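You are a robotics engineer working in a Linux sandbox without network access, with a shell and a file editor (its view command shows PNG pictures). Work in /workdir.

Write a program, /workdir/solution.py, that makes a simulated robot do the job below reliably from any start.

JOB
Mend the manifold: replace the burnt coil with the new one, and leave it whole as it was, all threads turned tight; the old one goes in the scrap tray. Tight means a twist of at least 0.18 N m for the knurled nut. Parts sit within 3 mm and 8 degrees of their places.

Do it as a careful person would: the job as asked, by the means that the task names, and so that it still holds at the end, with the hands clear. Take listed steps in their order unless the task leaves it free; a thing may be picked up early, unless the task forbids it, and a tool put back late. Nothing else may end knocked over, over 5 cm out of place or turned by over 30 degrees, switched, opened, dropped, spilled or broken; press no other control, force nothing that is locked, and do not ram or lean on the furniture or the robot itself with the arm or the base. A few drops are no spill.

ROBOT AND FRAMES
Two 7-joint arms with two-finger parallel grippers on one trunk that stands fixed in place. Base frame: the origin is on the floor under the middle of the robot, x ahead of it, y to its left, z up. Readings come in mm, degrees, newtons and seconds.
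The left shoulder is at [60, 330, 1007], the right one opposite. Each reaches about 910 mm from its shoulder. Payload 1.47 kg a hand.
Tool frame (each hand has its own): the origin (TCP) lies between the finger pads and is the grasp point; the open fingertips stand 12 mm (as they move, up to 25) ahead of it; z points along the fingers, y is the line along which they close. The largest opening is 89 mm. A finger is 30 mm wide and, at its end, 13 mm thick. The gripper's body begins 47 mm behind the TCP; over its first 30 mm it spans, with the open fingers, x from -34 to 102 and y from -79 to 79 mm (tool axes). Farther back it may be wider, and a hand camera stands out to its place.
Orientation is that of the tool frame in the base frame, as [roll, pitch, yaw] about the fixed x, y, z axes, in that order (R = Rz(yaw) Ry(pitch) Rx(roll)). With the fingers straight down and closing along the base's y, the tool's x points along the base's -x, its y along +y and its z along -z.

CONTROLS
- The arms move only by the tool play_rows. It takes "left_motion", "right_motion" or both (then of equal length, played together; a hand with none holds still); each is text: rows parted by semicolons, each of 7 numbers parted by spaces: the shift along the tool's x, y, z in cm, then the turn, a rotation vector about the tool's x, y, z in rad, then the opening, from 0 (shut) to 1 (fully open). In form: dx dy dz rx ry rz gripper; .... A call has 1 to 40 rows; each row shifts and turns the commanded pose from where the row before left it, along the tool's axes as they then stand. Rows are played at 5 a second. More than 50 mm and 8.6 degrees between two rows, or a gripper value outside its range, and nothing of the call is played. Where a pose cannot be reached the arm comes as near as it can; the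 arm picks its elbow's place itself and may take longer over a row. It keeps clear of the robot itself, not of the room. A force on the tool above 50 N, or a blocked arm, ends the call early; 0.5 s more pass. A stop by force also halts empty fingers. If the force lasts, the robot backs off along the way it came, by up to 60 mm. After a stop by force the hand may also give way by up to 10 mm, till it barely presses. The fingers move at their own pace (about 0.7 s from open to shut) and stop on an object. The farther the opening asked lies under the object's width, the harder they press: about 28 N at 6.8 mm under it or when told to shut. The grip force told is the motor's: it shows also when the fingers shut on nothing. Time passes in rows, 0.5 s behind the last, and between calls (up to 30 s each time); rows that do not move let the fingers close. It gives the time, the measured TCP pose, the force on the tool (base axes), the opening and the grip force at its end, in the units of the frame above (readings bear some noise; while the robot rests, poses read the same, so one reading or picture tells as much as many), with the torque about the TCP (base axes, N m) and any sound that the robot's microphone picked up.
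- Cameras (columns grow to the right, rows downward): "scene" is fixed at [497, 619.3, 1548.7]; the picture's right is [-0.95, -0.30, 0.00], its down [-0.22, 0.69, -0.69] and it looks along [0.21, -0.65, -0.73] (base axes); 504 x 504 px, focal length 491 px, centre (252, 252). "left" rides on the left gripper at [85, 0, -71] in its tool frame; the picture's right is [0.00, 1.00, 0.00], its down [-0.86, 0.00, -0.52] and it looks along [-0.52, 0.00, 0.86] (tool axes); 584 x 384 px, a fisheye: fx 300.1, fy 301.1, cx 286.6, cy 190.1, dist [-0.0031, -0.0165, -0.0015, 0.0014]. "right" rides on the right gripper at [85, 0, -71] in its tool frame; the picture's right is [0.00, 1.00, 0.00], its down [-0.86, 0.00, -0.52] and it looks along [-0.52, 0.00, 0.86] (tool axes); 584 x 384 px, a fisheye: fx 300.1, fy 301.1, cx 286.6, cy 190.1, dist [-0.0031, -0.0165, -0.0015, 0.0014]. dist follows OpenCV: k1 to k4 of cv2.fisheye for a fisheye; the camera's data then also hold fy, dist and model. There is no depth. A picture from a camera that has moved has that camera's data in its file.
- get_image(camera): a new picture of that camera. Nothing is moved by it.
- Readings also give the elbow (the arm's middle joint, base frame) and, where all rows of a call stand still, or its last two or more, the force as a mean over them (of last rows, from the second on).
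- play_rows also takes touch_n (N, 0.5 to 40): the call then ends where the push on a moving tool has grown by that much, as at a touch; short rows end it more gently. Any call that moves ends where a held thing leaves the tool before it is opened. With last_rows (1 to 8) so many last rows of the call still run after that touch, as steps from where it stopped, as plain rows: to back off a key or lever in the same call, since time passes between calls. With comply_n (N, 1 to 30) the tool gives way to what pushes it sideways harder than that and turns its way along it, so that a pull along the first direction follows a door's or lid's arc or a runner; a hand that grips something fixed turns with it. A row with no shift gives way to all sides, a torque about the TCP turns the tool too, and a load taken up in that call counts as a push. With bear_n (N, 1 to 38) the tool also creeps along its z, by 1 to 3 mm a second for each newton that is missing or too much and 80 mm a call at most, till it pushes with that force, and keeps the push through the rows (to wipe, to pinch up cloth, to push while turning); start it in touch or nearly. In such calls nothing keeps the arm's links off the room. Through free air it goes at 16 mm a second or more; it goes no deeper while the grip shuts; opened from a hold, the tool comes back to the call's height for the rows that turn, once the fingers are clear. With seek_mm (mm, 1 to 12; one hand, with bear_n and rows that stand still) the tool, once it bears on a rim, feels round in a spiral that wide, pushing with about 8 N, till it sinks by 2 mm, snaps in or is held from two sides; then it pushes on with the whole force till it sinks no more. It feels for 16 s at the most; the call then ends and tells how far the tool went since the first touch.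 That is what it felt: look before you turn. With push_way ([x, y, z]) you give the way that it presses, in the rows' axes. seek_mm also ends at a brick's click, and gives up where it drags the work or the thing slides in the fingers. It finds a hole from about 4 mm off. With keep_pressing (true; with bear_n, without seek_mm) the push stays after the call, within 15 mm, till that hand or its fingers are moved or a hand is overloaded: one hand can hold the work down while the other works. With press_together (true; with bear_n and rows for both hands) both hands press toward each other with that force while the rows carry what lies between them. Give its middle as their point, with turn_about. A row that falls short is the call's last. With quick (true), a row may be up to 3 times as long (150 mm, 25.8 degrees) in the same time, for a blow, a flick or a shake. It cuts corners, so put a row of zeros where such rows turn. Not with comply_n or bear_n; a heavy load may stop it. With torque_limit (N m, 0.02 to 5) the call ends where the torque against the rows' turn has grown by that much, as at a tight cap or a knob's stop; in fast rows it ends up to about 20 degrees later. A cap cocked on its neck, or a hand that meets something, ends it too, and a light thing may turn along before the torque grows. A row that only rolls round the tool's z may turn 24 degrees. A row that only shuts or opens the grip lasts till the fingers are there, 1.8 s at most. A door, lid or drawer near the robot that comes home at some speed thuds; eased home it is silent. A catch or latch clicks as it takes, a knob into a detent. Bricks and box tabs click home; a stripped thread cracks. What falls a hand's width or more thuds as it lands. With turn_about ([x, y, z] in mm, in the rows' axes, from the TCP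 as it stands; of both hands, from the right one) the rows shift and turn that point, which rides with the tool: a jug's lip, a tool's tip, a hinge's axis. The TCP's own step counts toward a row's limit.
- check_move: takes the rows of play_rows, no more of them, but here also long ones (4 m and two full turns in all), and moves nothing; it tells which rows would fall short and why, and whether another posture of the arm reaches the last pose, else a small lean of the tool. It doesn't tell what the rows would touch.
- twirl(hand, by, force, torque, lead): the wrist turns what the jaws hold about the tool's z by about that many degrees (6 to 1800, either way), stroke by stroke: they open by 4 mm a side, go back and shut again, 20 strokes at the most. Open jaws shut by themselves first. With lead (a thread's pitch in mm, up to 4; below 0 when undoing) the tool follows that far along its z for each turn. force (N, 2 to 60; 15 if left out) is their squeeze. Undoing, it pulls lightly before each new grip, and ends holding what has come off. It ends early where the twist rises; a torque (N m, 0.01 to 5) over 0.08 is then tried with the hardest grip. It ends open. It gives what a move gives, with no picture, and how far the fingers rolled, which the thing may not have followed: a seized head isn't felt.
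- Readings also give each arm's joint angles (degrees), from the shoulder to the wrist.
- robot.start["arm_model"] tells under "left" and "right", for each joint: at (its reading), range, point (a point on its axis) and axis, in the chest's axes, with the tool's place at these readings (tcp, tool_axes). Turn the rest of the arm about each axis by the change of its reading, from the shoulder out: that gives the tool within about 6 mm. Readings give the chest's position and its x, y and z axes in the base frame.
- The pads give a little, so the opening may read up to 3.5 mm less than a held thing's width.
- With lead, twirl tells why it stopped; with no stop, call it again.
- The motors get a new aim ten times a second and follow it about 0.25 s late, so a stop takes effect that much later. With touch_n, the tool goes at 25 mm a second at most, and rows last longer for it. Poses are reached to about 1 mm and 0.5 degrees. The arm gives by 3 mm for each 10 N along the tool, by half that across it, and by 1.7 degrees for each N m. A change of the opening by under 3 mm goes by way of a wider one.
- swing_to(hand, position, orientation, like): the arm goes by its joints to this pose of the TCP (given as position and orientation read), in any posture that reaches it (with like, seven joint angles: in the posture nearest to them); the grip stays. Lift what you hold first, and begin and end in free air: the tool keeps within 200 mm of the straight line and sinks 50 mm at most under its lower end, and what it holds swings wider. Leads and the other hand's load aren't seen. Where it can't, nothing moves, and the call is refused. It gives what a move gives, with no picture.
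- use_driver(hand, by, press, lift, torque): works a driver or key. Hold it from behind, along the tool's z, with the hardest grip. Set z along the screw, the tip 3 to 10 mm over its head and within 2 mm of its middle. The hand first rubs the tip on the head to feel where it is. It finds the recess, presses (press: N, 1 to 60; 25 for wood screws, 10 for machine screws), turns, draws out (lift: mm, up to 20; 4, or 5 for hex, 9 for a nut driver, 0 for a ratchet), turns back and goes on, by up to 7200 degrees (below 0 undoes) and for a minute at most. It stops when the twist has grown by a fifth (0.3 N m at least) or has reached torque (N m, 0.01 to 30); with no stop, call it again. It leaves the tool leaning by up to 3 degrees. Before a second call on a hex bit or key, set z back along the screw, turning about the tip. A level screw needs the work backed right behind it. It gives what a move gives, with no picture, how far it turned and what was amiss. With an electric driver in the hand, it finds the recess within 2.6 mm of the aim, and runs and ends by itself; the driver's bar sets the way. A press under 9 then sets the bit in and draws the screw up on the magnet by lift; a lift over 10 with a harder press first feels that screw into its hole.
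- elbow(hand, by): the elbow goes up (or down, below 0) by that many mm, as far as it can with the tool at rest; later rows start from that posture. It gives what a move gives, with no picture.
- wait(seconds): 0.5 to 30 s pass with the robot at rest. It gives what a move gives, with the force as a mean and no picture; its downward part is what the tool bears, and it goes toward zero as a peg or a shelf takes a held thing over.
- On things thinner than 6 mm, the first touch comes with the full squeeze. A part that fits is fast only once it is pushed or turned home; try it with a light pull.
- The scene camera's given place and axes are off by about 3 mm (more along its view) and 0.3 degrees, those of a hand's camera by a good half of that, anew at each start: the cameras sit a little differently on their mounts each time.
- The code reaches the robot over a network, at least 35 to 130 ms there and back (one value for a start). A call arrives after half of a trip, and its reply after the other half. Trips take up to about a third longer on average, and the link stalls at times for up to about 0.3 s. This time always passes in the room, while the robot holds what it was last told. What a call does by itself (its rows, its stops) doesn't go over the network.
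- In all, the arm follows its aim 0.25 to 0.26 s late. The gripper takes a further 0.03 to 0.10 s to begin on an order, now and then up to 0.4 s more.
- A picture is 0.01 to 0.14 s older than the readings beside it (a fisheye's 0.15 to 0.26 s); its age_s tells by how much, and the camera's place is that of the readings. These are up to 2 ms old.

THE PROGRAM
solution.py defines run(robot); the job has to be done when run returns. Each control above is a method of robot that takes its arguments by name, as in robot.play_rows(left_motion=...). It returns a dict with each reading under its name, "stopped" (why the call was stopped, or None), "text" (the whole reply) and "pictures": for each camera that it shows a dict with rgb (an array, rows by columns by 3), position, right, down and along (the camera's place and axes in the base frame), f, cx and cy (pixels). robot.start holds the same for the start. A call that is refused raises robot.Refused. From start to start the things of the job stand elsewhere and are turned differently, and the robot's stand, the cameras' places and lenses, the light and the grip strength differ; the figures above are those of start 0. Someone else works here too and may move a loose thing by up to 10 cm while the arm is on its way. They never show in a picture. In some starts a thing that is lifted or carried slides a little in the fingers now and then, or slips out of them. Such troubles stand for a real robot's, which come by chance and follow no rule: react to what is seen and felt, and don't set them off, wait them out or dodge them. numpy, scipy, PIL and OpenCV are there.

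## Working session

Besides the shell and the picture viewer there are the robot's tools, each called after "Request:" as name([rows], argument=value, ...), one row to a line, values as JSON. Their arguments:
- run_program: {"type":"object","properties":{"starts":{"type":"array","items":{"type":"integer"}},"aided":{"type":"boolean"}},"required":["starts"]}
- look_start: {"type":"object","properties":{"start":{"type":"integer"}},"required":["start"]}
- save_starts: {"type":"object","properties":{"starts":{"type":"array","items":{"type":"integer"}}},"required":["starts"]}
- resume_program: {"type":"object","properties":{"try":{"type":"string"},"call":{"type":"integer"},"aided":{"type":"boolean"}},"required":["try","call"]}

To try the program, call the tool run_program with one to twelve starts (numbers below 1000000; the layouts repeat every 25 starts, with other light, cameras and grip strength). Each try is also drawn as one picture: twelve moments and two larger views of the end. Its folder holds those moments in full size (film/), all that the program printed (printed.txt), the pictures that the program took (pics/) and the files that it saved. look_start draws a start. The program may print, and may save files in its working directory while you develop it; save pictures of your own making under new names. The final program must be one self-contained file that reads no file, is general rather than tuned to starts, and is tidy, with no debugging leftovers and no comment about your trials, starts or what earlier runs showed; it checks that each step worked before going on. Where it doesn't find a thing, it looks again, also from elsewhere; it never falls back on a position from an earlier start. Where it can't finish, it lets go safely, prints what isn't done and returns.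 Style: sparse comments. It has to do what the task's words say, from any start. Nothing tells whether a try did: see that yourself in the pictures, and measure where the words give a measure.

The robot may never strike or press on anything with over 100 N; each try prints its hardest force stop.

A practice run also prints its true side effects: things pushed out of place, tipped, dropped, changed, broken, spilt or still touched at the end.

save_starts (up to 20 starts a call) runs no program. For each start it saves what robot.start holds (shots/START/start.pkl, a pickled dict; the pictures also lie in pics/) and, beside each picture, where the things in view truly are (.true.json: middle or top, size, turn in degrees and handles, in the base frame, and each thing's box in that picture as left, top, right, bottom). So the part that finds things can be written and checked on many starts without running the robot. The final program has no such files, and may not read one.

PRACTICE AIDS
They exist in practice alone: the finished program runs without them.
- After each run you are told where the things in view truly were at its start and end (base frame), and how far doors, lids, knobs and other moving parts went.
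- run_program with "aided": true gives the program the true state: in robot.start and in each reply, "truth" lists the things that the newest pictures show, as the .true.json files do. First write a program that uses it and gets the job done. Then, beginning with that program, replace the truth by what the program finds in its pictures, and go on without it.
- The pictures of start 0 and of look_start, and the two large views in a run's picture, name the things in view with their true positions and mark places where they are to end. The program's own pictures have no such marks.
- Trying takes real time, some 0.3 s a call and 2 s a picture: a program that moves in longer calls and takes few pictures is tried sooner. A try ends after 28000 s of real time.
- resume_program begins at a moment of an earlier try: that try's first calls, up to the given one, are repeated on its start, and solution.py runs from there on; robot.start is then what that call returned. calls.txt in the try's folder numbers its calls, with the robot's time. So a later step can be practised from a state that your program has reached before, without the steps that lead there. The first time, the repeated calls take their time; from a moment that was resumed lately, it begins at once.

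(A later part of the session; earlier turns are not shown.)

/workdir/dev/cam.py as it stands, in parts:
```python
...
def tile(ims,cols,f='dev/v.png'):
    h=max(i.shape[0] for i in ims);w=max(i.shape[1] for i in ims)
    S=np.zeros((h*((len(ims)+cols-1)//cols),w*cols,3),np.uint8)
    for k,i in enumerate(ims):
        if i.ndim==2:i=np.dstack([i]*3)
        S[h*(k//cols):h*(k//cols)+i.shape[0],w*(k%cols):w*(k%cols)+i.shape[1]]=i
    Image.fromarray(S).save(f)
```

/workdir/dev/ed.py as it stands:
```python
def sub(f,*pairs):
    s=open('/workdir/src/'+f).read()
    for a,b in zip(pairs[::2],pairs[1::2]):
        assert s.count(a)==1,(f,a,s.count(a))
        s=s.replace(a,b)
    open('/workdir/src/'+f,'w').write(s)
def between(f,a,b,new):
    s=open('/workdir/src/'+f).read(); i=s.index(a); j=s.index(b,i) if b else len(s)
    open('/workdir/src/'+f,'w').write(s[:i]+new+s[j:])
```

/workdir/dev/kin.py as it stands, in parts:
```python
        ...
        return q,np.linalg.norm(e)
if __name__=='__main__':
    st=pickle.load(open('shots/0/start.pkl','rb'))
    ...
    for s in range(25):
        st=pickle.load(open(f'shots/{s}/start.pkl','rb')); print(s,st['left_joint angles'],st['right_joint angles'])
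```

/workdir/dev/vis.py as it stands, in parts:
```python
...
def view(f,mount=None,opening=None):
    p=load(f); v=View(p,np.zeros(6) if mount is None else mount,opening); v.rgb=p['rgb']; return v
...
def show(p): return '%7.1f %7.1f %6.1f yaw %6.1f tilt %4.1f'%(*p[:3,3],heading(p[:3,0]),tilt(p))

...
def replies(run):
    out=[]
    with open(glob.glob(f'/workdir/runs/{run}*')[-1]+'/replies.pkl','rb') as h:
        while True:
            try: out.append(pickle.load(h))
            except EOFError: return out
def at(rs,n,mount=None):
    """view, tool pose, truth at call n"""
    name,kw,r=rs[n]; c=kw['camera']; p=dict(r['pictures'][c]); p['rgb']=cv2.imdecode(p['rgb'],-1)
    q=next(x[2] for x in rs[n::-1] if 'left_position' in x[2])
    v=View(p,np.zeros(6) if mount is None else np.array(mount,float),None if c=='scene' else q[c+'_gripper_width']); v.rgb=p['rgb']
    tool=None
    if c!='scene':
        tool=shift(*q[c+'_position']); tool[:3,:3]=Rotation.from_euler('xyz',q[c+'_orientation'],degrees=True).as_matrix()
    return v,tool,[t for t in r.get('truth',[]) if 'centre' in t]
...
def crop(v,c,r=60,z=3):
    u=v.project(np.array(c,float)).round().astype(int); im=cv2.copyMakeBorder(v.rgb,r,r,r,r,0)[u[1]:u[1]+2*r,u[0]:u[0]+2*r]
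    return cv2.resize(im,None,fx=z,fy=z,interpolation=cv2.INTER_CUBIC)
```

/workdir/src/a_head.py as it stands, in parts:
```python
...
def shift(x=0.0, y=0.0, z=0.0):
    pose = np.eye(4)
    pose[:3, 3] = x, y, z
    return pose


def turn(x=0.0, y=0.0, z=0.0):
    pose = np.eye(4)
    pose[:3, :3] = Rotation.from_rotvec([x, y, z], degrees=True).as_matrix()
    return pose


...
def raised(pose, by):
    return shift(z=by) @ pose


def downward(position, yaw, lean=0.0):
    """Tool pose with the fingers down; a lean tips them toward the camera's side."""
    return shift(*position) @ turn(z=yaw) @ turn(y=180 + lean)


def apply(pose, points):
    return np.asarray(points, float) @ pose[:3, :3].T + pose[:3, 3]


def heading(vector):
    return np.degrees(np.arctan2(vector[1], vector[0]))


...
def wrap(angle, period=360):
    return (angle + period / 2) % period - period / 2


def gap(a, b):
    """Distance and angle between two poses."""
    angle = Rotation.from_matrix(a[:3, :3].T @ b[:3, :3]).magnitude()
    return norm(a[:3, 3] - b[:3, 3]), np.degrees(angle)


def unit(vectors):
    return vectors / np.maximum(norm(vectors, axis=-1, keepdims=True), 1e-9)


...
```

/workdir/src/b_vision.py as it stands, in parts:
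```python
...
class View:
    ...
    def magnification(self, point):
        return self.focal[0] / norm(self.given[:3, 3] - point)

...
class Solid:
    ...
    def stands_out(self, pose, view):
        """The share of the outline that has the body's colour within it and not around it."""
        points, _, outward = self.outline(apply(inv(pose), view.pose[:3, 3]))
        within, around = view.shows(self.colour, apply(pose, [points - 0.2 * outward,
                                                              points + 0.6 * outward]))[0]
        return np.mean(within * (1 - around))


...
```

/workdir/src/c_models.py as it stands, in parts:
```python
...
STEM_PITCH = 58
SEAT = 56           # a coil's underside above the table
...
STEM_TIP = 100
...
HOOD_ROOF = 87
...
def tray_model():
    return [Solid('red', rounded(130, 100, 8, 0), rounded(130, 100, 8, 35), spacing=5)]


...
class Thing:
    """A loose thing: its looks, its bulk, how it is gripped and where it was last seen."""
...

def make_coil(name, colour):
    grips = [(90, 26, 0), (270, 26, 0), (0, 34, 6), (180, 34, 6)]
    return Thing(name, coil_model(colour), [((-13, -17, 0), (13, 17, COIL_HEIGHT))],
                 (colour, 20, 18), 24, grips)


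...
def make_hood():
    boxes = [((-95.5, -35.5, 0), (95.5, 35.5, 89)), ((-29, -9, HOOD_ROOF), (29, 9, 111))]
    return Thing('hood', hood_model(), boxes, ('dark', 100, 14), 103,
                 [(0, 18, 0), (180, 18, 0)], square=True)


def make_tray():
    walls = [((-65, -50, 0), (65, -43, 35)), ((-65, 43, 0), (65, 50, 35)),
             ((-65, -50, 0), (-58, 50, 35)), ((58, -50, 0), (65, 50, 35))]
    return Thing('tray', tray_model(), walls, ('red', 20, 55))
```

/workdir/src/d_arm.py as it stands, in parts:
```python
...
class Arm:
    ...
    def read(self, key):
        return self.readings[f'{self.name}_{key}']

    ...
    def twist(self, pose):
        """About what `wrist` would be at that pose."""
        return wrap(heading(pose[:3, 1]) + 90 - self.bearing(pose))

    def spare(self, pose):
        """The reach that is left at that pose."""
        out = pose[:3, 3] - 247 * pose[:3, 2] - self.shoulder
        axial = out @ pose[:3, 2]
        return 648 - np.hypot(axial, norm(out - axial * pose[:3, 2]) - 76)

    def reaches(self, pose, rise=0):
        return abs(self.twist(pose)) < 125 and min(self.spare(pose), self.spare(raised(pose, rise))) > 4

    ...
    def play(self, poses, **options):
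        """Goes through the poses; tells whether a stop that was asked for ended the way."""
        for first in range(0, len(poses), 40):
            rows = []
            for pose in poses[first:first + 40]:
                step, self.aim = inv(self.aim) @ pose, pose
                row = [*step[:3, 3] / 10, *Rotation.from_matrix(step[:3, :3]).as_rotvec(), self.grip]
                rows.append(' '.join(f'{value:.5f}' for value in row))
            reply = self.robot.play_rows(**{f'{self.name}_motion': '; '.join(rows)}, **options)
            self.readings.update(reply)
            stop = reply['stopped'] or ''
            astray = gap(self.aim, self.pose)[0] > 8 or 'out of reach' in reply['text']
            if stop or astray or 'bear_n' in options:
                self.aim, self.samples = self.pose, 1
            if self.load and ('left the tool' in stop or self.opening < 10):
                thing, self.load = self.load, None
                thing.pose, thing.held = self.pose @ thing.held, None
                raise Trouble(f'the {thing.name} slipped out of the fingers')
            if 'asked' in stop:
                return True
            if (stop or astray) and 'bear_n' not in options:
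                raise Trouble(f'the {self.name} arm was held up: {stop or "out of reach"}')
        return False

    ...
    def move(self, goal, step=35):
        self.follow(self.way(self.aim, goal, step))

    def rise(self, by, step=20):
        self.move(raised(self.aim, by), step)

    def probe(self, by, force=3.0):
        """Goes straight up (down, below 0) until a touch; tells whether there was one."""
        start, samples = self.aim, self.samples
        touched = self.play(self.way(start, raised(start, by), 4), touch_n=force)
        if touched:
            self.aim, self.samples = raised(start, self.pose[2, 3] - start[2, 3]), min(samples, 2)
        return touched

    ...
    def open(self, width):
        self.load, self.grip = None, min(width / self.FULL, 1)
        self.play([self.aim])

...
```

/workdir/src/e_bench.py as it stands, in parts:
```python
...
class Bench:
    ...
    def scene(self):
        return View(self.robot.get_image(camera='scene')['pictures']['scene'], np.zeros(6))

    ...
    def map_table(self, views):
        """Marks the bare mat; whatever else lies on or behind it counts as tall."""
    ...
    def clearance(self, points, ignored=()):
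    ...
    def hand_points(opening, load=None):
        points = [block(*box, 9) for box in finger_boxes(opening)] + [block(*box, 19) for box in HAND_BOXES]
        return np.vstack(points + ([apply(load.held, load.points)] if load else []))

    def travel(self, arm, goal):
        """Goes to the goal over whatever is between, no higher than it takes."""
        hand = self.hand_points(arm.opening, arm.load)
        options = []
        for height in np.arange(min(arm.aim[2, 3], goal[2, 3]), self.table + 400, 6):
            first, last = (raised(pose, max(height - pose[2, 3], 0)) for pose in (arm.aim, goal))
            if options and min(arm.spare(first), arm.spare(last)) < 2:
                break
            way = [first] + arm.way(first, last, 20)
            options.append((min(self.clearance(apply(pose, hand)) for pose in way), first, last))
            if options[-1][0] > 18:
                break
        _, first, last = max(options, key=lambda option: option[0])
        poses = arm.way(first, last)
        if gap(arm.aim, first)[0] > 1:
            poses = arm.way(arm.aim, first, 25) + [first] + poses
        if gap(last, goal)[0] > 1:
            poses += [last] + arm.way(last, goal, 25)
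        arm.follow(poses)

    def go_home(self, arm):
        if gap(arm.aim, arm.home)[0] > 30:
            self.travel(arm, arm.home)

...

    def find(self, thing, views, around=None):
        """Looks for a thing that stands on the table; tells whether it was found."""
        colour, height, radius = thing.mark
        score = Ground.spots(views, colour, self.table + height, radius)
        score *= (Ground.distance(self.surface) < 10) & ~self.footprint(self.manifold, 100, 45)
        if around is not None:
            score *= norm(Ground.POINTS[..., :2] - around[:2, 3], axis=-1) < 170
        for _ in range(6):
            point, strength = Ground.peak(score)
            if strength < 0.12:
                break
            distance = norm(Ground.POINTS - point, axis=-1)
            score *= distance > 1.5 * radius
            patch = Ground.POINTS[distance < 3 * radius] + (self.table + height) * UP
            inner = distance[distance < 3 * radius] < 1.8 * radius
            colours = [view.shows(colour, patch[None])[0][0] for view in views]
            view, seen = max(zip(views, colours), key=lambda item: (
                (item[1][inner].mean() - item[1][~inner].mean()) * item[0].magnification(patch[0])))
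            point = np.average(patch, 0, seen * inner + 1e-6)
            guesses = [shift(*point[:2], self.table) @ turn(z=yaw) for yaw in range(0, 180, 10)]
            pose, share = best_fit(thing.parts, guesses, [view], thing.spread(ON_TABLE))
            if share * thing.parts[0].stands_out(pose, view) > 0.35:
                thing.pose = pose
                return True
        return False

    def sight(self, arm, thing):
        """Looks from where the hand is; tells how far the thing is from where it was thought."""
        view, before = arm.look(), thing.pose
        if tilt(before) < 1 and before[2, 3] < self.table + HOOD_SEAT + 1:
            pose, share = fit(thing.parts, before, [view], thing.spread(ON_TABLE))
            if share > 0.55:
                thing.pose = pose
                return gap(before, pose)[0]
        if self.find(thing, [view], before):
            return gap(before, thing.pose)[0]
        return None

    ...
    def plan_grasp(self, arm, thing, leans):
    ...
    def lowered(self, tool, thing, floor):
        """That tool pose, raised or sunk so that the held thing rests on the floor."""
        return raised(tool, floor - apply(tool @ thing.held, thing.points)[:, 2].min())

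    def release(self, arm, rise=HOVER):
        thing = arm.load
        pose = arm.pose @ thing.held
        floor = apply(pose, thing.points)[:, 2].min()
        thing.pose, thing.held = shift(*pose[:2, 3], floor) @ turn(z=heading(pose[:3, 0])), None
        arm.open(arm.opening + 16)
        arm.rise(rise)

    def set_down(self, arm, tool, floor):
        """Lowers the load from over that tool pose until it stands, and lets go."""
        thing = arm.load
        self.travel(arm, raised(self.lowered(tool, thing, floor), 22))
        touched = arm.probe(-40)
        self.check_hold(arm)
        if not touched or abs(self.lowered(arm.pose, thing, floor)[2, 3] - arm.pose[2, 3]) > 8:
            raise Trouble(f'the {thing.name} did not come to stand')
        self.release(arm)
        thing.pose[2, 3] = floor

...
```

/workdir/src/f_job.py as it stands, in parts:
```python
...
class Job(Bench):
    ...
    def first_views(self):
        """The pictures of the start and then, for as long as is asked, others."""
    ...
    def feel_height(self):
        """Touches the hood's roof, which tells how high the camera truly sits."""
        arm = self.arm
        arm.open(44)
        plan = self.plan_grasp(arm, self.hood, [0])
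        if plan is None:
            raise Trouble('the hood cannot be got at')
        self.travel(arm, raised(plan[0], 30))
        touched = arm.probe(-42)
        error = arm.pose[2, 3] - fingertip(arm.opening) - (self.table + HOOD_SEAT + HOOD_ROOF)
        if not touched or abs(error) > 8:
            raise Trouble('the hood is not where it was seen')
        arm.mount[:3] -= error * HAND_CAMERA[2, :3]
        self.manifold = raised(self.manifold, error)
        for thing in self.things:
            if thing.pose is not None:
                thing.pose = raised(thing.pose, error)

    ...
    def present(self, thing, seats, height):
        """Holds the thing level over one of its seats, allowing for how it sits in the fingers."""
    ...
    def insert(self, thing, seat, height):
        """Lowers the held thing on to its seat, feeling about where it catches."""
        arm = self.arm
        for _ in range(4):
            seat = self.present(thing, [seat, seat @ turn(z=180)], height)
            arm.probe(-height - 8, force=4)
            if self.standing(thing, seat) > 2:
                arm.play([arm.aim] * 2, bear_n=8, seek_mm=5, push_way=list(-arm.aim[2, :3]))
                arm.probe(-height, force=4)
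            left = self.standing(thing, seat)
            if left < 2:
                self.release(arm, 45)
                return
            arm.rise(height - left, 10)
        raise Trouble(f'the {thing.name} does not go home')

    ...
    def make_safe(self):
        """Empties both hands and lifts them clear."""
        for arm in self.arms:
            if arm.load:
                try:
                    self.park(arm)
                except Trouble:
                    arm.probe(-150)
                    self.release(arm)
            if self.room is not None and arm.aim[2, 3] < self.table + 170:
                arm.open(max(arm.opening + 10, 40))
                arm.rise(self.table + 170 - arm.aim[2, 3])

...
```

View /workdir/dev/v.png

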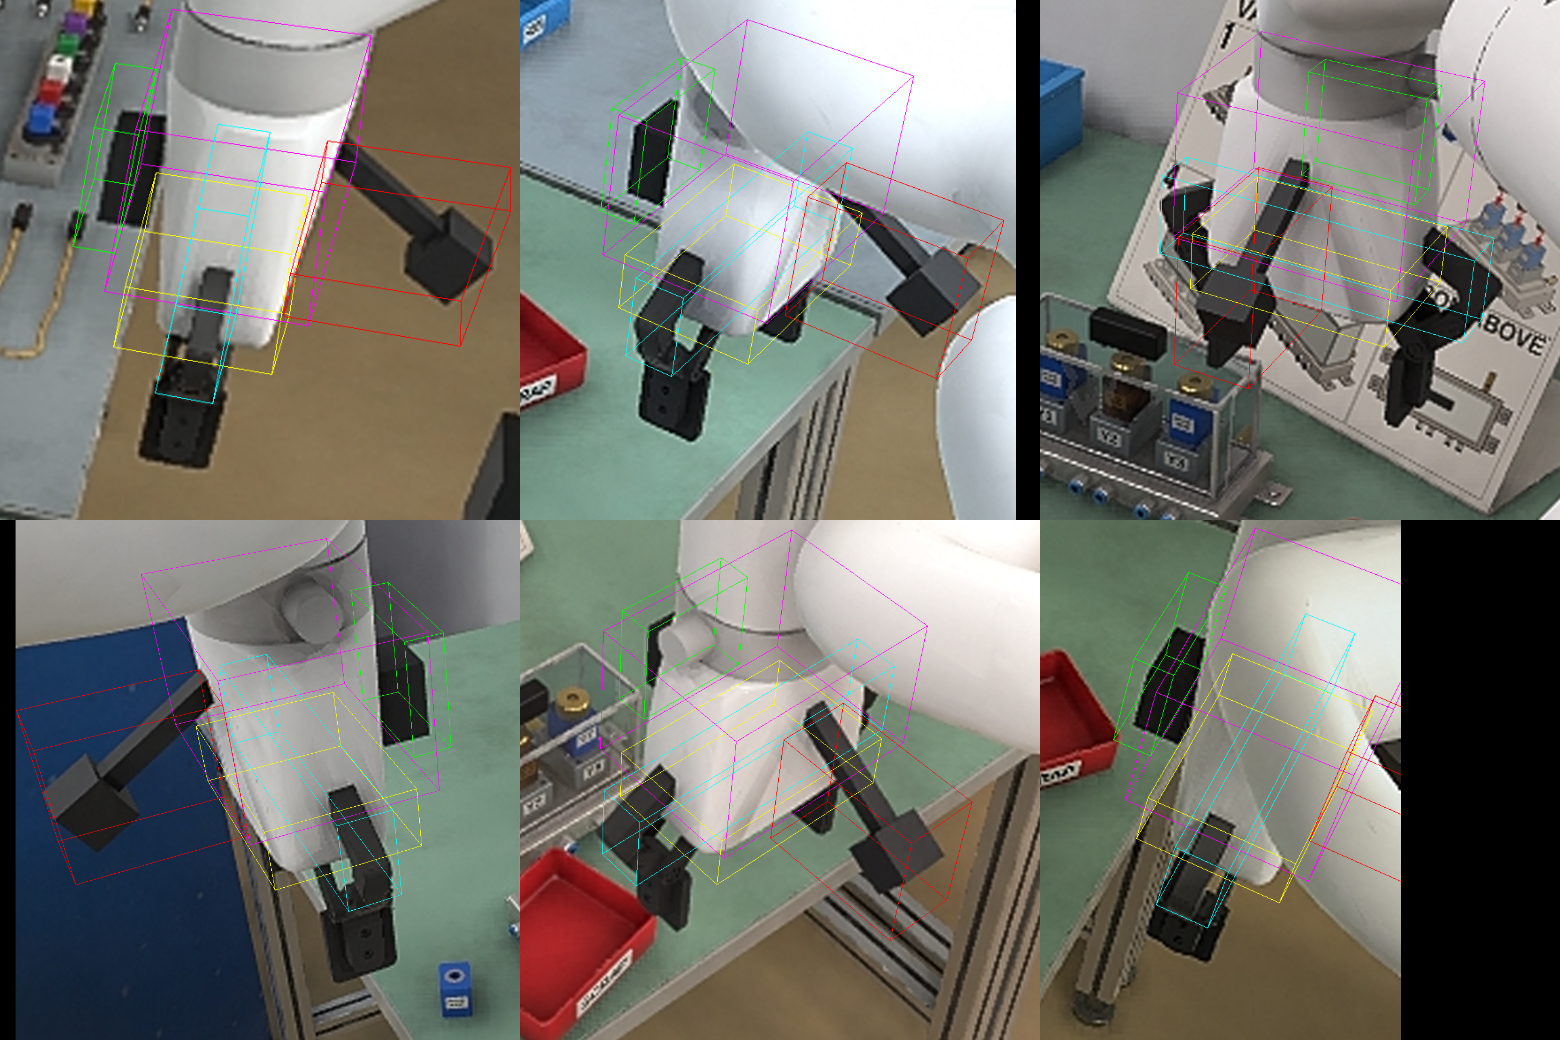

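```bash
cd /workdir && for s in 0 4 6 16 17; do echo S$s; W=150 dev/lg 016_start$s 0 247| grep -e '= check_hold' -e '= sight' -e '= check_seated' | awk '($5=="None" && $4=="check_seated") || $5+0>2'; done; W=200 dev/lg 016_start6 190 280 all | grep -v -e ' fit ' -e regrip | cut -c1-140 | head -120
```

```text
S0
 113 186.3 = check_hold 2.49 burnt coil held (1.8 -0.2 -39.4 y90.0 t0.8) ERR [-1.95 -0.26 -1.79] yaw -0.3 tilt 0.7/0
 116 193.1 = sight 3.58 tray (601.6 -94.7 739.6 y89.0 t0.0) ERR [-1.41 0.26 0.14] yaw -0.0 tilt 0.0/0
 162 258.6 = check_seated None new coil (724.5 150.2 795.6 y-90.1 t0.0) ERR [-0.45 0.19 -0.36] yaw 0.9 tilt 0.0/0
 231 373.9 = check_seated None nut (724.5 150.2 827.6 y-90.1 t0.0) ERR [-0.45 0.19 0.14] yaw 0.0 tilt 0.0/0
 235 378.9 = sight 86.51 hood (625.0 469.5 739.6 y92.2 t0.0) ERR [-1.02 0.48 0.14] yaw -0.8 tilt 0.0/0
S4
 97 154.2 = check_hold 2.12 nut held (1.1 0.2 -27.1 y-55.5 t1.2) ERR [ 1.32 -0.6 -1.57] yaw 0.0 tilt 1.1/0
 134 216.4 = sight 8.90 tray (720.5 -254.7 739.6 y107.0 t0.0) ERR [-0.46 0.29 0.08] yaw 0.0 tilt 0.0/0
 168 268.8 = check_hold 2.69 new coil held (5.7 -0.4 -36.3 y0.2 t17.3) ERR [ 0.62 -0.65 1.43] yaw 0.4 tilt 1.6/0
 172 273.0 = check_seated None new coil (675.3 49.8 795.6 y-90.1 t0.0) ERR [-0.72 -0.16 -0.42] yaw 0.9 tilt 0.0/0
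S6
 113 182.8 = check_hold 3.58 burnt coil held (1.8 -0.1 -38.9 y90.0 t1.2) ERR [-1.95 -0.24 -2.97] yaw -0.3 tilt 1.2/0
 124 207.1 = sight 2.71 burnt coil (536.2 49.4 739.5 y-165.4 t0.0) ERR [-0.81 3.35 -0.53] yaw -0.4 tilt 0.0/0
 134 220.5 = sight 7.32 tray (738.9 -205.1 739.5 y100.2 t0.0) ERR [ 2.9 1.89 -0.03] yaw 0.2 tilt 0.0/0
 168 269.9 = check_hold 3.40 new coil held (0.9 -0.4 -37.3 y-0.4 t4.2) ERR [ 0.57 -0.32 0.33] yaw -0.9 tilt 4.1/0
 172 274.2 = check_seated None new coil (675.1 50.1 795.5 y-90.2 t0.0) ERR [ 0.14 0.05 -0.53] yaw -0.2 tilt 0.0/0
S16
 113 186.9 = check_hold 2.46 burnt coil held (1.3 -0.5 -39.6 y90.6 t0.9) ERR [-1.64 0.5 -2.11] yaw 0.3 tilt 0.9/0
 116 193.1 = sight 2.21 tray (602.7 311.0 739.7 y101.6 t0.0) ERR [-1.27 1.01 0.17] yaw -0.4 tilt 0.0/0
S17
 113 177.2 = check_hold 2.27 burnt coil held (1.1 -0.1 -38.3 y89.4 t0.9) ERR [-0.84 0.44 -1.68] yaw -0.5 tilt 0.7/0
 124 200.3 = sight 2.81 burnt coil (536.2 137.9 739.6 y-165.5 t0.0) ERR [-0.82 -1.09 -0.35] yaw -0.5 tilt 0.0/0
 134 215.0 = sight 5.08 tray (776.4 -130.5 739.6 y95.1 t0.0) ERR [-1.59 -0.54 0.15] yaw 0.1 tilt 0.0/0
 157 244.9 = check_hold 4.77 new coil held (0.6 0.3 -42.6 y-90.0 t1.9) ERR [ 0.71 0.04 -0.94] yaw 0.2 tilt 1.8/2
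 172 265.1 = check_seated None new coil (675.2 150.2 795.6 y-90.0 t0.0) ERR [ 0.2 0.25 -0.35] yaw 1.0 tilt 0.0/0
 190 299.4 > l 7 {touch_n: 3.0} [674.5,50.7,860.8] j7 135.1 F [0.0,0.6,0.8] tz 0.0 w 25.3 28.3 @6 TOUCH 
 190 299.4 standing nut (675.1 50.1 839.5 y85.6 t0.0)
 191 300.2 > l 1 [674.5,50.7,860.8] j7 135.1 F [0.31,0.45,0.19] tz 0.01 w 25.3 27.7 
 192 300.2 = check_hold 0 nut held (1.1 0.0 -25.8 y140.0 t0.2) ERR [ 0.02 -0.1 -0.53] yaw 0.0 tilt 0.3/0
 192 300.2 = standing -4.50 
 193 308.9 > l 39 {bear_n: 3} [674.2,49.8,859.8] j7 -128.8 F [-1.1,0.4,2.4] tz 0.01 w 25.3 27.7 
 194 310.2 > l 2 {touch_n: 4} [674.2,49.8,859.8] j7 -128.7 F [0.7,0.0,-0.3] tz -0.04 w 25.3 28.3 @2 TOUCH 
 195 311.2 > l 1 [675.2,49.5,859.8] j7 -128.7 F [-0.06,-0.06,0.07] tz 0.02 w 37.2 0.1 
 195 311.2 tighten_nut
 196 312.3 > l 1 {seconds: 0.5} [675.2,49.5,859.8] j7 -128.7 F [-0.05,-0.18,0.11] tz 0.04 w 37.2 0.1 
 197 313.4 > l 1 {seconds: 0.5} [675.2,49.5,859.8] j7 -128.7 F [0.06,-0.02,0.18] tz 0.03 w 37.2 0.0 
 198 314.5 > l 1 {seconds: 0.5} [675.2,49.5,859.8] j7 -128.7 F [-0.16,0.12,-0.24] tz 0.0 w 37.2 0.0 
 199 315.3 > l 1 [675.2,49.5,859.8] j7 -128.7 F [0.41,0.1,-0.18] tz -0.03 w 37.2 0.0 
 200 318.6 > l 13 [674.7,49.2,860.1] j7 131.2 F [0.1,-0.5,1.1] tz -0.01 w 37.2 0.1 
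 201 319.4 > l 1 [675.3,50.3,861.0] j7 131.0 F [-0.3,-0.3,-0.8] tz -0.01 w 37.6 0.1 
 202 320.4 > l 1 [675.1,50.0,861.2] j7 131.0 F [-0.26,0.08,0.43] tz 0.01 w 25.9 27.8 
 203 323.6 > l 13 {torque_limit: 0.15} [674.9,50.2,860.2] j7 -146.7 F [-2.8,2.3,3.0] tz -0.01 w 25.9 28.5 
 204 325.0 > l 1 [674.9,50.2,860.1] j7 -146.9 F [-0.01,0.2,0.09] tz 0.0 w 36.3 0.0 
 205 328.4 > l 13 [675.1,48.6,859.1] j7 130.3 F [-1.4,-0.2,0.3] tz -0.01 w 36.3 0.1 
 206 329.2 > l 1 [675.4,49.1,859.2] j7 130.1 F [0.9,1.0,-0.4] tz -0.01 w 36.3 0.1 
 207 330.2 > l 1 [675.4,49.1,859.2] j7 130.1 F [-0.01,-0.24,0.01] tz 0.05 w 25.0 27.7 
 208 333.4 > l 13 {torque_limit: 0.15} [675.8,50.0,858.2] j7 -147.2 F [-0.2,2.0,1.0] tz -0.05 w 25.0 28.2 
 209 334.4 > l 1 [675.4,49.1,857.2] j7 -147.1 F [0.2,0.74,0.12] tz 0.01 w 37.1 0.2 
 210 337.6 > l 13 [674.9,49.1,858.0] j7 129.5 F [-0.3,0.2,-0.5] tz -0.01 w 37.4 0.1 
 211 338.4 > l 1 [675.6,50.4,858.1] j7 129.1 F [-0.3,-0.6,0.6] tz 0.03 w 37.4 0.1 
 212 339.4 > l 1 [675.1,50.1,858.1] j7 129.1 F [-0.36,-0.29,0.16] tz 0.02 w 25.6 27.9 
 213 342.7 > l 13 {torque_limit: 0.15} [675.0,50.0,857.0] j7 -147.7 F [0.1,0.5,-0.8] tz 0.02 w 25.6 27.4 
 214 343.6 > l 1 [675.0,50.0,857.1] j7 -147.7 F [0.04,-0.16,-0.27] tz 0.02 w 37.7 0.1 
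 215 347.0 > l 13 [675.5,50.1,856.4] j7 128.2 F [0.2,0.0,0.5] tz 0.03 w 37.7 0.0 
 216 347.8 > l 1 [675.6,50.0,856.7] j7 128.1 F [-0.3,-1.1,0.0] tz -0.02 w 37.7 0.0 
 217 348.8 > l 1 [675.1,49.8,856.7] j7 128.1 F [-1.12,-0.15,0.25] tz 0.02 w 25.5 27.3 
 218 352.1 > l 13 {torque_limit: 0.15} [675.2,50.0,855.3] j7 -147.9 F [1.0,1.3,0.1] tz -0.01 w 25.5 27.8 
 219 353.1 > l 1 [674.8,48.9,855.4] j7 -147.7 F [0.27,0.28,0.05] tz -0.01 w 36.8 0.1 
 220 356.3 > l 13 [674.5,50.0,856.3] j7 128.8 F [0.2,-0.1,-0.9] tz -0.05 w 36.8 0.1 
 221 357.1 > l 1 [674.8,50.0,855.9] j7 128.5 F [0.0,0.8,-0.3] tz -0.01 w 36.8 0.0 
 222 358.3 > l 1 [674.8,50.1,856.1] j7 128.5 F [0.14,-0.07,0.21] tz -0.01 w 25.7 28.0 
 223 361.5 > l 13 {torque_limit: 0.15} [674.9,50.0,854.9] j7 -148.5 F [-0.7,0.7,2.1] tz 0.03 w 25.7 27.6 
 224 362.5 > l 1 [674.8,50.0,854.6] j7 -148.6 F [0.13,0.17,0.35] tz -0.01 w 36.9 0.0 
 225 365.7 > l 13 [674.6,49.9,853.9] j7 129.4 F [-0.2,-0.1,0.5] tz 0.03 w 36.9 0.1 
 226 366.5 > l 1 [674.8,50.2,853.6] j7 129.1 F [1.0,-0.4,0.1] tz 0.0 w 36.9 0.1 
 227 367.5 > l 1 [674.8,50.2,853.7] j7 129.1 F [-0.08,-0.06,0.03] tz 0.01 w 26.3 27.9 
 228 372.1 > l 20 {torque_limit: 0.15} [675.0,49.6,853.2] j7 -78.2 F [-0.1,0.0,0.4] tz 0.03 w 26.3 27.8 @16 the torque grew by the amount as
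 228 372.1 snug 0.02
 229 372.9 > l 1 [675.0,49.6,853.2] j7 -81.6 F [-0.1,-1.0,0.5] tz 0.01 w 26.3 28.1 
 230 373.7 > l 1 [675.0,49.7,853.2] j7 -85.4 F [1.1,-0.6,0.3] tz 0.01 w 26.3 28.5 
 231 374.5 > l 1 [674.9,49.7,853.2] j7 -89.2 F [-1.7,-1.3,1.7] tz 0.02 w 26.3 27.8 
 232 375.3 > l 1 [674.9,49.7,853.2] j7 -92.7 F [0.8,-1.1,0.1] tz 0.0 w 26.3 27.3 
 232 375.3 = snug 0 
 233 376.3 > l 1 [674.9,49.7,853.2] j7 -92.7 F [0.17,-0.08,0.3] tz 0.0 w 36.7 0.1 
 234 379.1 > l 11 [675.1,49.1,852.8] j7 132.6 F [0.1,0.5,-1.1] tz 0.01 w 36.7 0.0 
 235 379.9 > l 1 [675.5,50.4,854.4] j7 132.3 F [0.4,0.3,1.0] tz 0.01 w 36.7 0.0 
 236 381.1 > l 1 [675.4,49.6,854.4] j7 132.5 F [-0.37,-0.74,0.5] tz -0.01 w 26.2 27.9 
 237 384.2 > l 20 {torque_limit: 0.15} [675.0,49.9,854.0] j7 -23.8 F [2.0,-2.6,-0.2] tz -0.07 w 25.6 27.8 @13 the torque grew by the amount 
 237 384.2 snug 0.02
 238 385.0 > l 1 [674.9,50.1,854.0] j7 -27.0 F [-0.5,-2.0,0.8] tz 0.06 w 25.1 27.9 
 239 385.8 > l 1 [674.8,50.1,854.0] j7 -30.4 F [-0.1,-1.2,-0.6] tz 0.09 w 25.1 28.0 
 240 386.6 > l 1 [674.8,50.1,854.0] j7 -34.0 F [-1.0,0.0,1.0] tz 0.16 w 25.1 28.1 
 241 387.4 > l 1 [674.8,50.1,854.0] j7 -37.7 F [-0.5,-1.7,0.3] tz 0.18 w 25.1 28.3 
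 242 388.2 > l 1 [674.7,50.4,854.0] j7 -41.6 F [-0.6,-1.3,-0.9] tz 0.22 w 25.1 27.8 
 243 389.0 > l 1 [674.9,50.3,853.8] j7 -45.1 F [0.2,-0.7,-0.2] tz 0.29 w 25.1 28.0 
 244 390.7 > l 1 [674.9,50.5,853.8] j7 -49.0 F [-0.1,0.2,0.3] tz 0.22 w 25.8 27.6 
 245 391.4 > l 1 [674.9,50.7,853.9] j7 -52.7 F [0.2,0.4,-0.1] tz 0.29 w 25.8 28.1 
 246 392.2 > l 1 [674.9,50.3,854.0] j7 -56.2 F [1.4,1.1,0.4] tz 0.23 w 25.9 28.1 
 247 393.0 > l 1 [675.0,50.3,854.1] j7 -60.1 F [-0.4,1.1,-0.4] tz 0.18 w 25.9 27.4 
 248 394.6 > l 1 [675.1,49.6,854.1] j7 -64.2 F [3.5,-2.4,0.6] tz 0.09 w 25.9 27.7 
 249 395.4 > l 1 [675.0,50.6,854.1] j7 -67.9 F [1.0,-1.5,2.0] tz 0.07 w 25.4 28.1 
 250 396.2 > l 1 [675.1,51.1,854.4] j7 -71.4 F [-0.9,-0.1,2.6] tz 0.13 w 25.3 28.3 
 251 397.0 > l 1 [675.1,51.2,854.3] j7 -74.9 F [-0.1,-0.7,2.7] tz 0.2 w 25.3 27.8 
 251 397.0 = snug 0.24 
 252 398.1 > l 1 [674.8,50.7,853.6] j7 -75.3 F [-0.15,-0.07,0.56] tz 0.0 w 40.3 0.0 
 253 399.1 > l 2 [675.9,50.8,884.3] j7 -75.5 F [-0.3,0.4,-0.3] tz -0.01 w 40.3 0.0 
 253 399.1 check_seated nut (675.1 50.1 827.5 y-90.2 t0.0)
 254 399.9 > l 1 [675.7,50.9,883.8] j7 -75.5 F [0.16,-0.15,-0.05] tz -0.02 w 40.3 0.0 
 255 399.9 = check_seated None nut (675.1 50.1 827.5 y-90.2 t0.0) ERR [ 0.14 0.05 -0.03] yaw 0.0 tilt 0.0/0
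 255 399.9 close_hood
 255 399.9 fetch left hood
 255 399.9 pick left hood .
 256 401.2 > l 1 [675.7,50.7,883.9] j7 -75.5 F [0.16,-0.14,-0.06] tz -0.01 w 50.3 0.0 
 257 404.7 > l 14 [694.3,529.5,928.0] j7 -108.2 F [1.0,-1.2,0.8] tz 0.01 w 50.3 0.1 
 257 404.7 sight left hood
 258 405.5 > l 1 [694.0,530.0,927.8] j7 -108.1 F [0.26,-0.13,-0.01] tz -0.01 w 50.3 0.0 
 259 405.5 = sight 0.53 hood (695.7 535.7 739.5 y-90.2 t0.0) ERR [-0.34 -0.34 -0.03] yaw -0.2 tilt 0.0/0
 259 405.5 grasp left hood (695.6 530.7 856.5 y-90.2 t180.0) 18
 260 406.8 > l 2 [693.2,530.9,888.9] j7 -108.2 F [-0.4,-0.2,0.9] tz 0.04 w 50.3 0.1 
 261 409.2 > l 9 {touch_n: 3.0} [694.8,531.7,856.7] j7 -108.2 F [-0.5,0.0,0.1] tz 0.01 w 50.3 0.0 
 261 409.2 sight left hood
 262 410.0 > l 1 [694.8,531.8,856.6] j7 -108.2 F [-0.1,-0.19,-0.11] tz 0.03 w 50.3 0.0 
 263 410.0 = sight 0.47 hood (695.4 535.3 739.5 y-89.9 t0.0) ERR [-0.59 -0.75 -0.03] yaw 0.1 tilt 0.0/0
 264 411.4 > l 1 [694.9,531.4,856.6] j7 -108.6 F [0.1,-0.19,0.29] tz -0.05 w 18.1 28.1 
 265 412.2 > l 1 [694.9,531.3,856.6] j7 -108.6 F [-0.1,-0.76,0.2] tz -0.04 w 18.1 27.7 
 266 412.2 insert hood (675.1 50.1 763.5 y-90.2 t0.0) 85
 266 412.2 present hood . 85
 267 419.8 > l 22 [675.4,46.7,964.6] j7 -64.3 F [0.6,0.8,-2.3] tz -0.03 w 18.1 28.4 
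 268 420.5 > l 1 [675.3,46.8,964.5] j7 -64.3 F [-0.19,0.03,-2.21] tz 0.04 w 18.1 27.9 
 269 420.5 = check_hold 0.56 hood held (3.2 0.1 -116.9 y-179.6 t0.3) ERR [-0.27 -0.6 -0.93] yaw -0.0 tilt 0.1/0
 270 421.5 > l 1 [675.3,46.7,963.8] j7 -64.3 F [-0.2,0.2,-2.1] tz 0.03 w 18.1 27.6 
 270 421.5 = present (675.1 50.1 763.5 y-90.2 t0.0) 
 271 426.9 > l 24 {touch_n: 4} [674.6,46.7,880.6] j7 -63.6 F [0.3,-1.2,-1.5] tz 0.02 w 18.1 27.9 @24 TOUCH 
 271 426.9 standing hood (675.1 50.1 763.5 y-90.2 t0.0)
 272 427.7 > l 1 [674.6,46.7,880.6] j7 -63.6 F [0.43,-1.36,-2.14] tz 0.08 w 18.1 28.2 
 273 427.7 = check_hold 0.56 hood held (3.5 0.1 -116.9 y-179.8 t0.3) ERR [ 0.12 -0.57 -0.82] yaw -0.1 tilt 0.2/0
 273 427.7 = standing 0.21 
 273 427.7 standing hood (675.1 50.1 763.5 y-90.2 t0.0)
 274 429.3 > l 1 [674.9,46.7,880.7] j7 -63.7 F [-0.89,-1.87,-0.81] tz 0.06 w 18.1 28.4 
 275 429.3 = check_hold 0.11 hood held (3.5 0.2 -117.0 y-179.9 t0.3) ERR [-0.73 -0.61 -0.77] yaw -0.2 tilt 0.1/0
 275 429.3 = standing 0.26 
 275 429.3 release left 45
 276 431.1 > l 1 [674.4,47.5,880.8] j7 -63.8 F [0.1,-0.63,-0.11] tz 0.0 w 34.3 0.1 
 277 432.3 > l 3 [675.2,46.9,925.9] j7 -63.9 F [-0.1,0.1,0.0] tz -0.02 w 34.3 0.1 
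 277 432.3 check_seated hood (675.1 50.1 763.5 y-90.2 t0.0)
 278 433.1 > l 1 [675.8,46.9,926.0] j7 -63.9 F [0.28,-0.16,-0.21] tz 0.05 w 34.3 0.0 
 279 433.1 = check_seated None hood (675.1 50.1 763.5 y-90.2 t0.0) ERR [ 0.14 -0.95 -0.03] yaw -0.2 tilt 0.0/0
 279 433.1 make_safe
 280 437.9 > l 16 [349.9,418.6,1101.1] j7 -114.2 F [0.3,0.2,0.5] tz 0.01 w 34.3 0.0 
```

```bash
cd /workdir && cat > dev/tmp.py <<'E'
from vis import *
ims=[]
# new coil seen from all azimuths (relative to its own yaw)
items=[]
for run in ['016_start0','016_start4','016_start6','016_start16','016_start17','016_start9']:
    rs=replies(run)
    for n in range(1,min(len(rs),160)):
        if rs[n][0]!='get_image' or rs[n][1]['camera']=='scene': continue
        ts=[t for t in rs[n][2].get('truth',[]) if t['name']=='new coil' and 'centre' in t]
        if not ts: continue
        t=ts[0]; p=rs[n][2]['pictures'][rs[n][1]['camera']]
        d=np.array(p['position'])-t['centre']
        el=np.degrees(np.arctan2(d[2],norm(d[:2])))
        if norm(d)<330 and el<68: items.append((wrap(heading(d)-t['yaw']),norm(d),el,run,n,t['centre']))
cache={}
for a in range(-180,180,30):
    c=[i for i in items if abs(wrap(i[0]-a))<=15]
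    if not c: continue
    i=min(c,key=lambda i:i[1]/np.cos(np.radians(i[2])))
    if i[3] not in cache: cache[i[3]]=replies(i[3])
    v,_,_=at(cache[i[3]],i[4]); r=int(32*v.magnification(np.array(i[5])))
    im=cv2.resize(crop(v,i[5],r,1),(300,300),interpolation=cv2.INTER_CUBIC); cv2.putText(im,'az %d el %d'%(i[0],i[2]),(5,20),0,.6,(255,255,0),2); ims.append(im)
tile(ims,4)
E
dev/py dev/tmp.py
```

```text
Traceback (most recent call last):
  File "/workdir/dev/tmp.py", line 22, in <module>
    im=cv2.resize(crop(v,i[5],r,1),(300,300),interpolation=cv2.INTER_CUBIC); cv2.putText(im,'az %d el %d'%(i[0],i[2]),(5,20),0,.6,(255,255,0),2); ims.append(im)
                  ~~~~^^^^^^^^^^^^
  File "/workdir/dev/vis.py", line 51, in crop
    return cv2.resize(im,None,fx=z,fy=z,interpolation=cv2.INTER_CUBIC)
           ~~~~~~~~~~^^^^^^^^^^^^^^^^^^^^^^^^^^^^^^^^^^^^^^^^^^^^^^^^^
cv2.error: OpenCV(4.12.0) /io/opencv/modules/imgproc/src/resize.cpp:4208: error: (-215:Assertion failed) !ssize.empty() in function 'resize'
```

```bash
cd /workdir && python3 - <<'E'
s=open('dev/tmp.py').read()
s=s.replace("        if norm(d)<330 and el<68:","        ang=np.degrees(np.arccos(-unit(d)@p['along'])); dn=-unit(d)@p['down']\n        if norm(d)<330 and el<68 and ang<48 and abs(dn)<0.45:")
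open('dev/tmp.py','w').write(s)
E
dev/py dev/tmp.py && echo ok
```

```text
ok
```

View /workdir/dev/v.png

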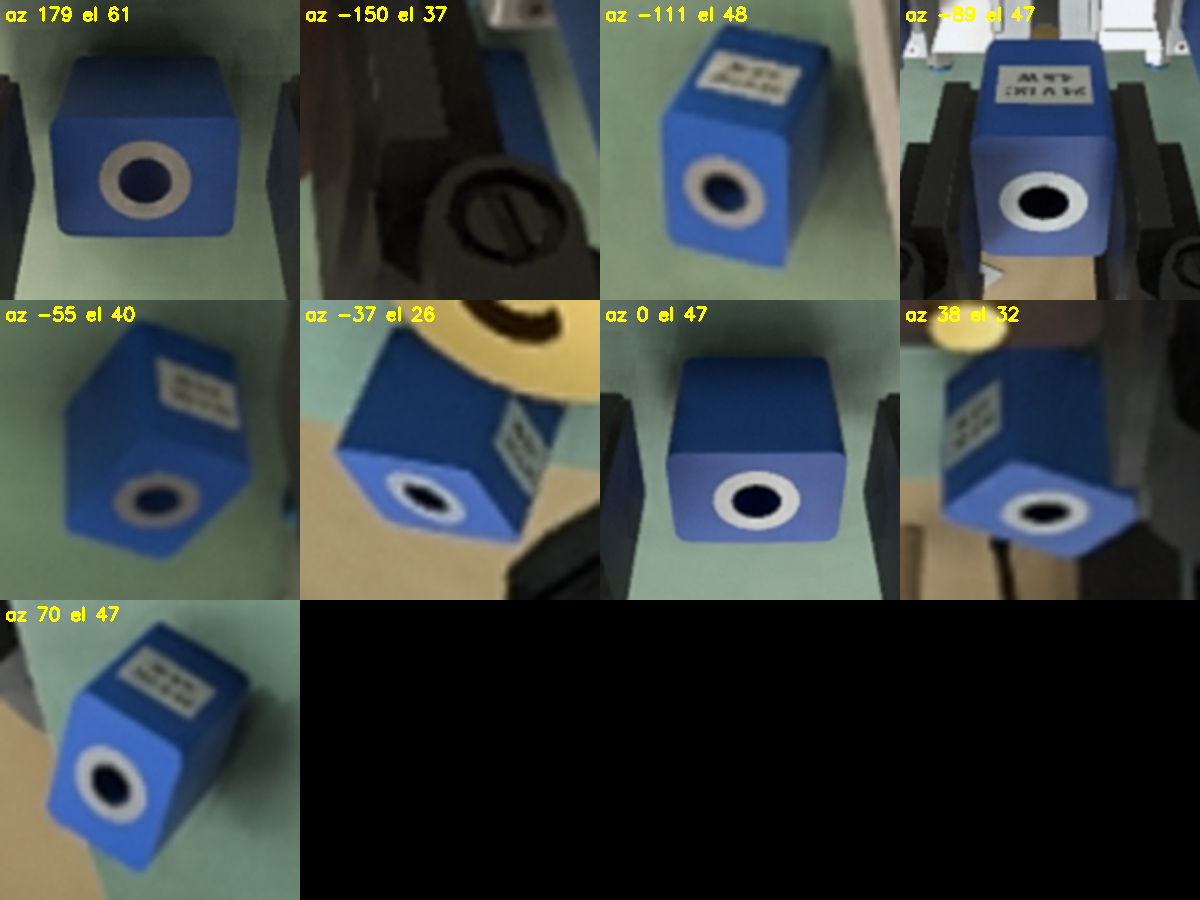

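```bash
cd /workdir && cat > dev/tmp2.py <<'E'
from ed import *
sub('c_models.py',
"""    boxes = [((-95.5, -35.5, 0), (95.5, 35.5, 89)), ((-29, -9, HOOD_ROOF), (29, 9, 111))]
""","""    boxes = walls(191, 71, 89, 3) + [((-95.5, -35.5, 85), (95.5, 35.5, 89)), ((-29, -9, 89), (29, 9, 111))]
""",
"""    walls = [((-65, -50, 0), (65, -43, 35)), ((-65, 43, 0), (65, 50, 35)),
             ((-65, -50, 0), (-58, 50, 35)), ((58, -50, 0), (65, 50, 35))]
    return Thing('tray', tray_model(), walls, ('red', 20, 55))""",
"""    return Thing('tray', tray_model(), walls(130, 100, 35, 7), ('red', 20, 55))""",
"""def make_coil(name, colour):""","""def walls(length, width, height, thickness):
    x, y = length / 2, width / 2
    return [((-x, -y, 0), (x, thickness - y, height)), ((-x, y - thickness, 0), (x, y, height)),
            ((-x, -y, 0), (thickness - x, y, height)), ((x - thickness, -y, 0), (x, y, height))]


def make_coil(name, colour):""")
sub('d_arm.py',
"""    def reaches(self, pose, rise=0):""","""    def capped(self, pose, most=150):
        \"\"\"That pose, sunk as far as the reach demands.\"\"\"
        lower = (raised(pose, -by) for by in range(0, most + 1, 2))
        return next((low for low in lower if self.spare(low) > 2), pose)

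    def reaches(self, pose, rise=0):""",
"""            astray = gap(self.aim, self.pose)[0] > 8 or 'out of reach' in reply['text']
            if stop or astray or 'bear_n' in options:""","""            astray = max(gap(self.aim, self.pose)) > 7
            if stop or astray or 'out of reach' in reply['text'] or 'bear_n' in options:""",
"""        self.move(raised(self.aim, by), step)""","""        self.move(self.capped(raised(self.aim, by), int(by)), step)""")
between('e_bench.py','    def travel(','    def go_home','''    def travel(self, arm, goal):
        """Goes to the goal over whatever is between, no higher than it takes."""
        hand = self.hand_points(arm.opening, arm.load)
        options = []
        for height in np.arange(min(arm.aim[2, 3], goal[2, 3]), self.table + 400, 8):
            first, last = (raised(pose, max(height - pose[2, 3], 0)) for pose in (arm.aim, goal))
            way = [arm.capped(pose) for pose in [first] + arm.way(first, last, 30)]
            rooms = [self.clearance(apply(pose, hand)) for pose in way]
            wanted = 26 if arm.load else 18
            options.append((np.mean(np.minimum(rooms, wanted)) + min(*rooms, wanted), way))
            if min(rooms) > wanted or len(options) > 3 and options[-1][0] < options[-4][0] + 0.1 < 99 and min(rooms) > 10:
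                break
        best = max(score for score, _ in options)
        way = next(way for score, way in options if score > best - 0.5)
        if gap(arm.aim, way[0])[0] > 1:
            way = arm.way(arm.aim, way[0], 25) + way
        if gap(way[-1], goal)[0] > 1:
            way += [way[-1]] + arm.way(way[-1], goal, 25)
        arm.follow(way)

''')
sub('e_bench.py',
"            if min(rooms) > wanted or len(options) > 3 and options[-1][0] < options[-4][0] + 0.1 < 99 and min(rooms) > 10:\n","            if min(rooms) > wanted:\n",
"""            if share * thing.parts[0].stands_out(pose, view) > 0.35:
                thing.pose = pose
""","""            if share * thing.parts[0].stands_out(pose, view) > 0.35 and self.in_view(pose, view):
                if around is not None and pose[:3, 0] @ around[:3, 0] < 0:
                    pose = pose @ turn(z=180)
                thing.pose = pose
""",
"""    def find(self, thing, views, around=None):""","""    def in_view(self, pose, view):
        \"\"\"Whether the line of sight to that place on the table passes the manifold by.\"\"\"
        line = apply(inv(self.manifold), np.linspace(raised(pose, 12)[:3, 3], view.given[:3, 3], 200))
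        return not any(np.all((line > low) & (line < high), 1).any() for low, high in self.fixed[1:])

    def find(self, thing, views, around=None):""",
"""            if share > 0.55:
                thing.pose = pose""","""            if share > 0.55 or share * thing.parts[0].stands_out(pose, view) > 0.35:
                thing.pose = pose""",
"""        self.travel(arm, raised(self.lowered(tool, thing, floor), 22))
        touched = arm.probe(-40)""","""        self.travel(arm, raised(self.lowered(tool, thing, floor), 32))
        touched = arm.probe(-50)""")
sub('f_job.py',"arm.probe(-42)","arm.probe(-50)",
"""            seat = self.present(thing, [seat, seat @ turn(z=180)], height)
""","""            seats = [seat] if thing is self.hood else [seat, seat @ turn(z=180)]
            seat = self.present(thing, seats, height)
""",
"""                except Trouble:
                    arm.probe(-150)
                    self.release(arm)
""","""                except Trouble:
                    if arm.load:
                        arm.probe(-150)
                        self.release(arm)
""")
E
dev/py dev/tmp2.py && cat > dev/tmp.py <<'E'
from vis import *
import copy
# offline: rebuild the bench from run 016_start0 / 16 and plan
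def bench(run,M,mount):
    rs=replies(run)
    class R: start=dict(rs[0][2]); Refused=Exception
    R.start['pictures']={c:{**p,'rgb':cv2.imdecode(p['rgb'],-1)} for c,p in R.start['pictures'].items()}
    j=Job(R); j.manifold=M; j.arm=j.arms[0]
    j.fixed = [((-122, -70, 0), (122, 70, 28)), ((-92, -32, 0), (92, 32, SEAT))]+[((k * STEM_PITCH - 13, -17, 0), (k * STEM_PITCH + 13, 17, STEM_TIP + 1)) for k in (-1, 0, 1)]
    views=next(j.first_views())+[at(rs,n)[0] for n in (4,7,10,12,13)]
    j.map_table(views); return j
if __name__=='__main__':
    j=bench('016_start0',shift(725,150,740)@turn(z=-90),None); a=j.arm
    hp=shift(625,469,740)@turn(z=-88)
    for yaw in (0,180):
        tool=hp@downward((0,0,103),yaw)@shift(5,0,-14)
        a.aim=tool; a.readings['left_joint angles']=[0]*6+[a.twist(tool)]; a.readings['left_gripper_width']=18
        j.hood.held=inv(tool)@hp; j.hood.pose=hp; a.load=j.hood
        def follow(way):
            hand=j.hand_points(18,j.hood); print([ (int(p[2,3]),int(j.clearance(apply(p,hand)))) for p in way])
        a.follow=follow; t=time.time()
        j.travel(a,raised(j.manifold,24+85)@inv(j.hood.held)); print(time.time()-t)
    j=bench('016_start16',shift(725,250,740)@turn(z=-90),None); a=j.arm
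    j.new.pose=shift(835,241,740)@turn(z=-69)
    for lean in range(0,45,5):
        p=j.plan_grasp(a,j.new,[lean])
        if p: print(lean,show(p[0]),p[1:],j.clearance(apply(p[0],j.hand_points(50)),[j.new]))
E
cp dev/tmp.py dev/off.py; dev/py dev/tmp.py
```

```text
[(880, 102), (905, 99), (929, 99), (953, 99), (977, 99), (1001, 99), (1025, 99), (1049, 99), (1073, 99), (1097, 99), (1121, 99), (1121, 99), (1121, 99), (1121, 99), (1121, 99), (1121, 99), (1121, 99), (1115, 99), (1099, 99), (1083, 99), (1061, 99), (1035, 77), (1005, 47), (1121, 99), (1121, 99), (1098, 99), (1076, 99), (1054, 97), (1032, 76), (1010, 54), (988, 33), (966, 17)]
0.9139509201049805
[(880, 102), (903, 99), (926, 99), (950, 99), (973, 99), (996, 99), (1019, 99), (1043, 99), (1066, 99), (1089, 99), (1113, 99), (1113, 99), (1113, 99), (1113, 99), (1113, 99), (1113, 99), (1113, 99), (1113, 99), (1099, 99), (1079, 99), (1057, 99), (1031, 73), (999, 41), (1113, 99), (1113, 99), (1088, 99), (1064, 99), (1039, 82), (1015, 59), (990, 36), (966, 17)]
0.8826322555541992
```

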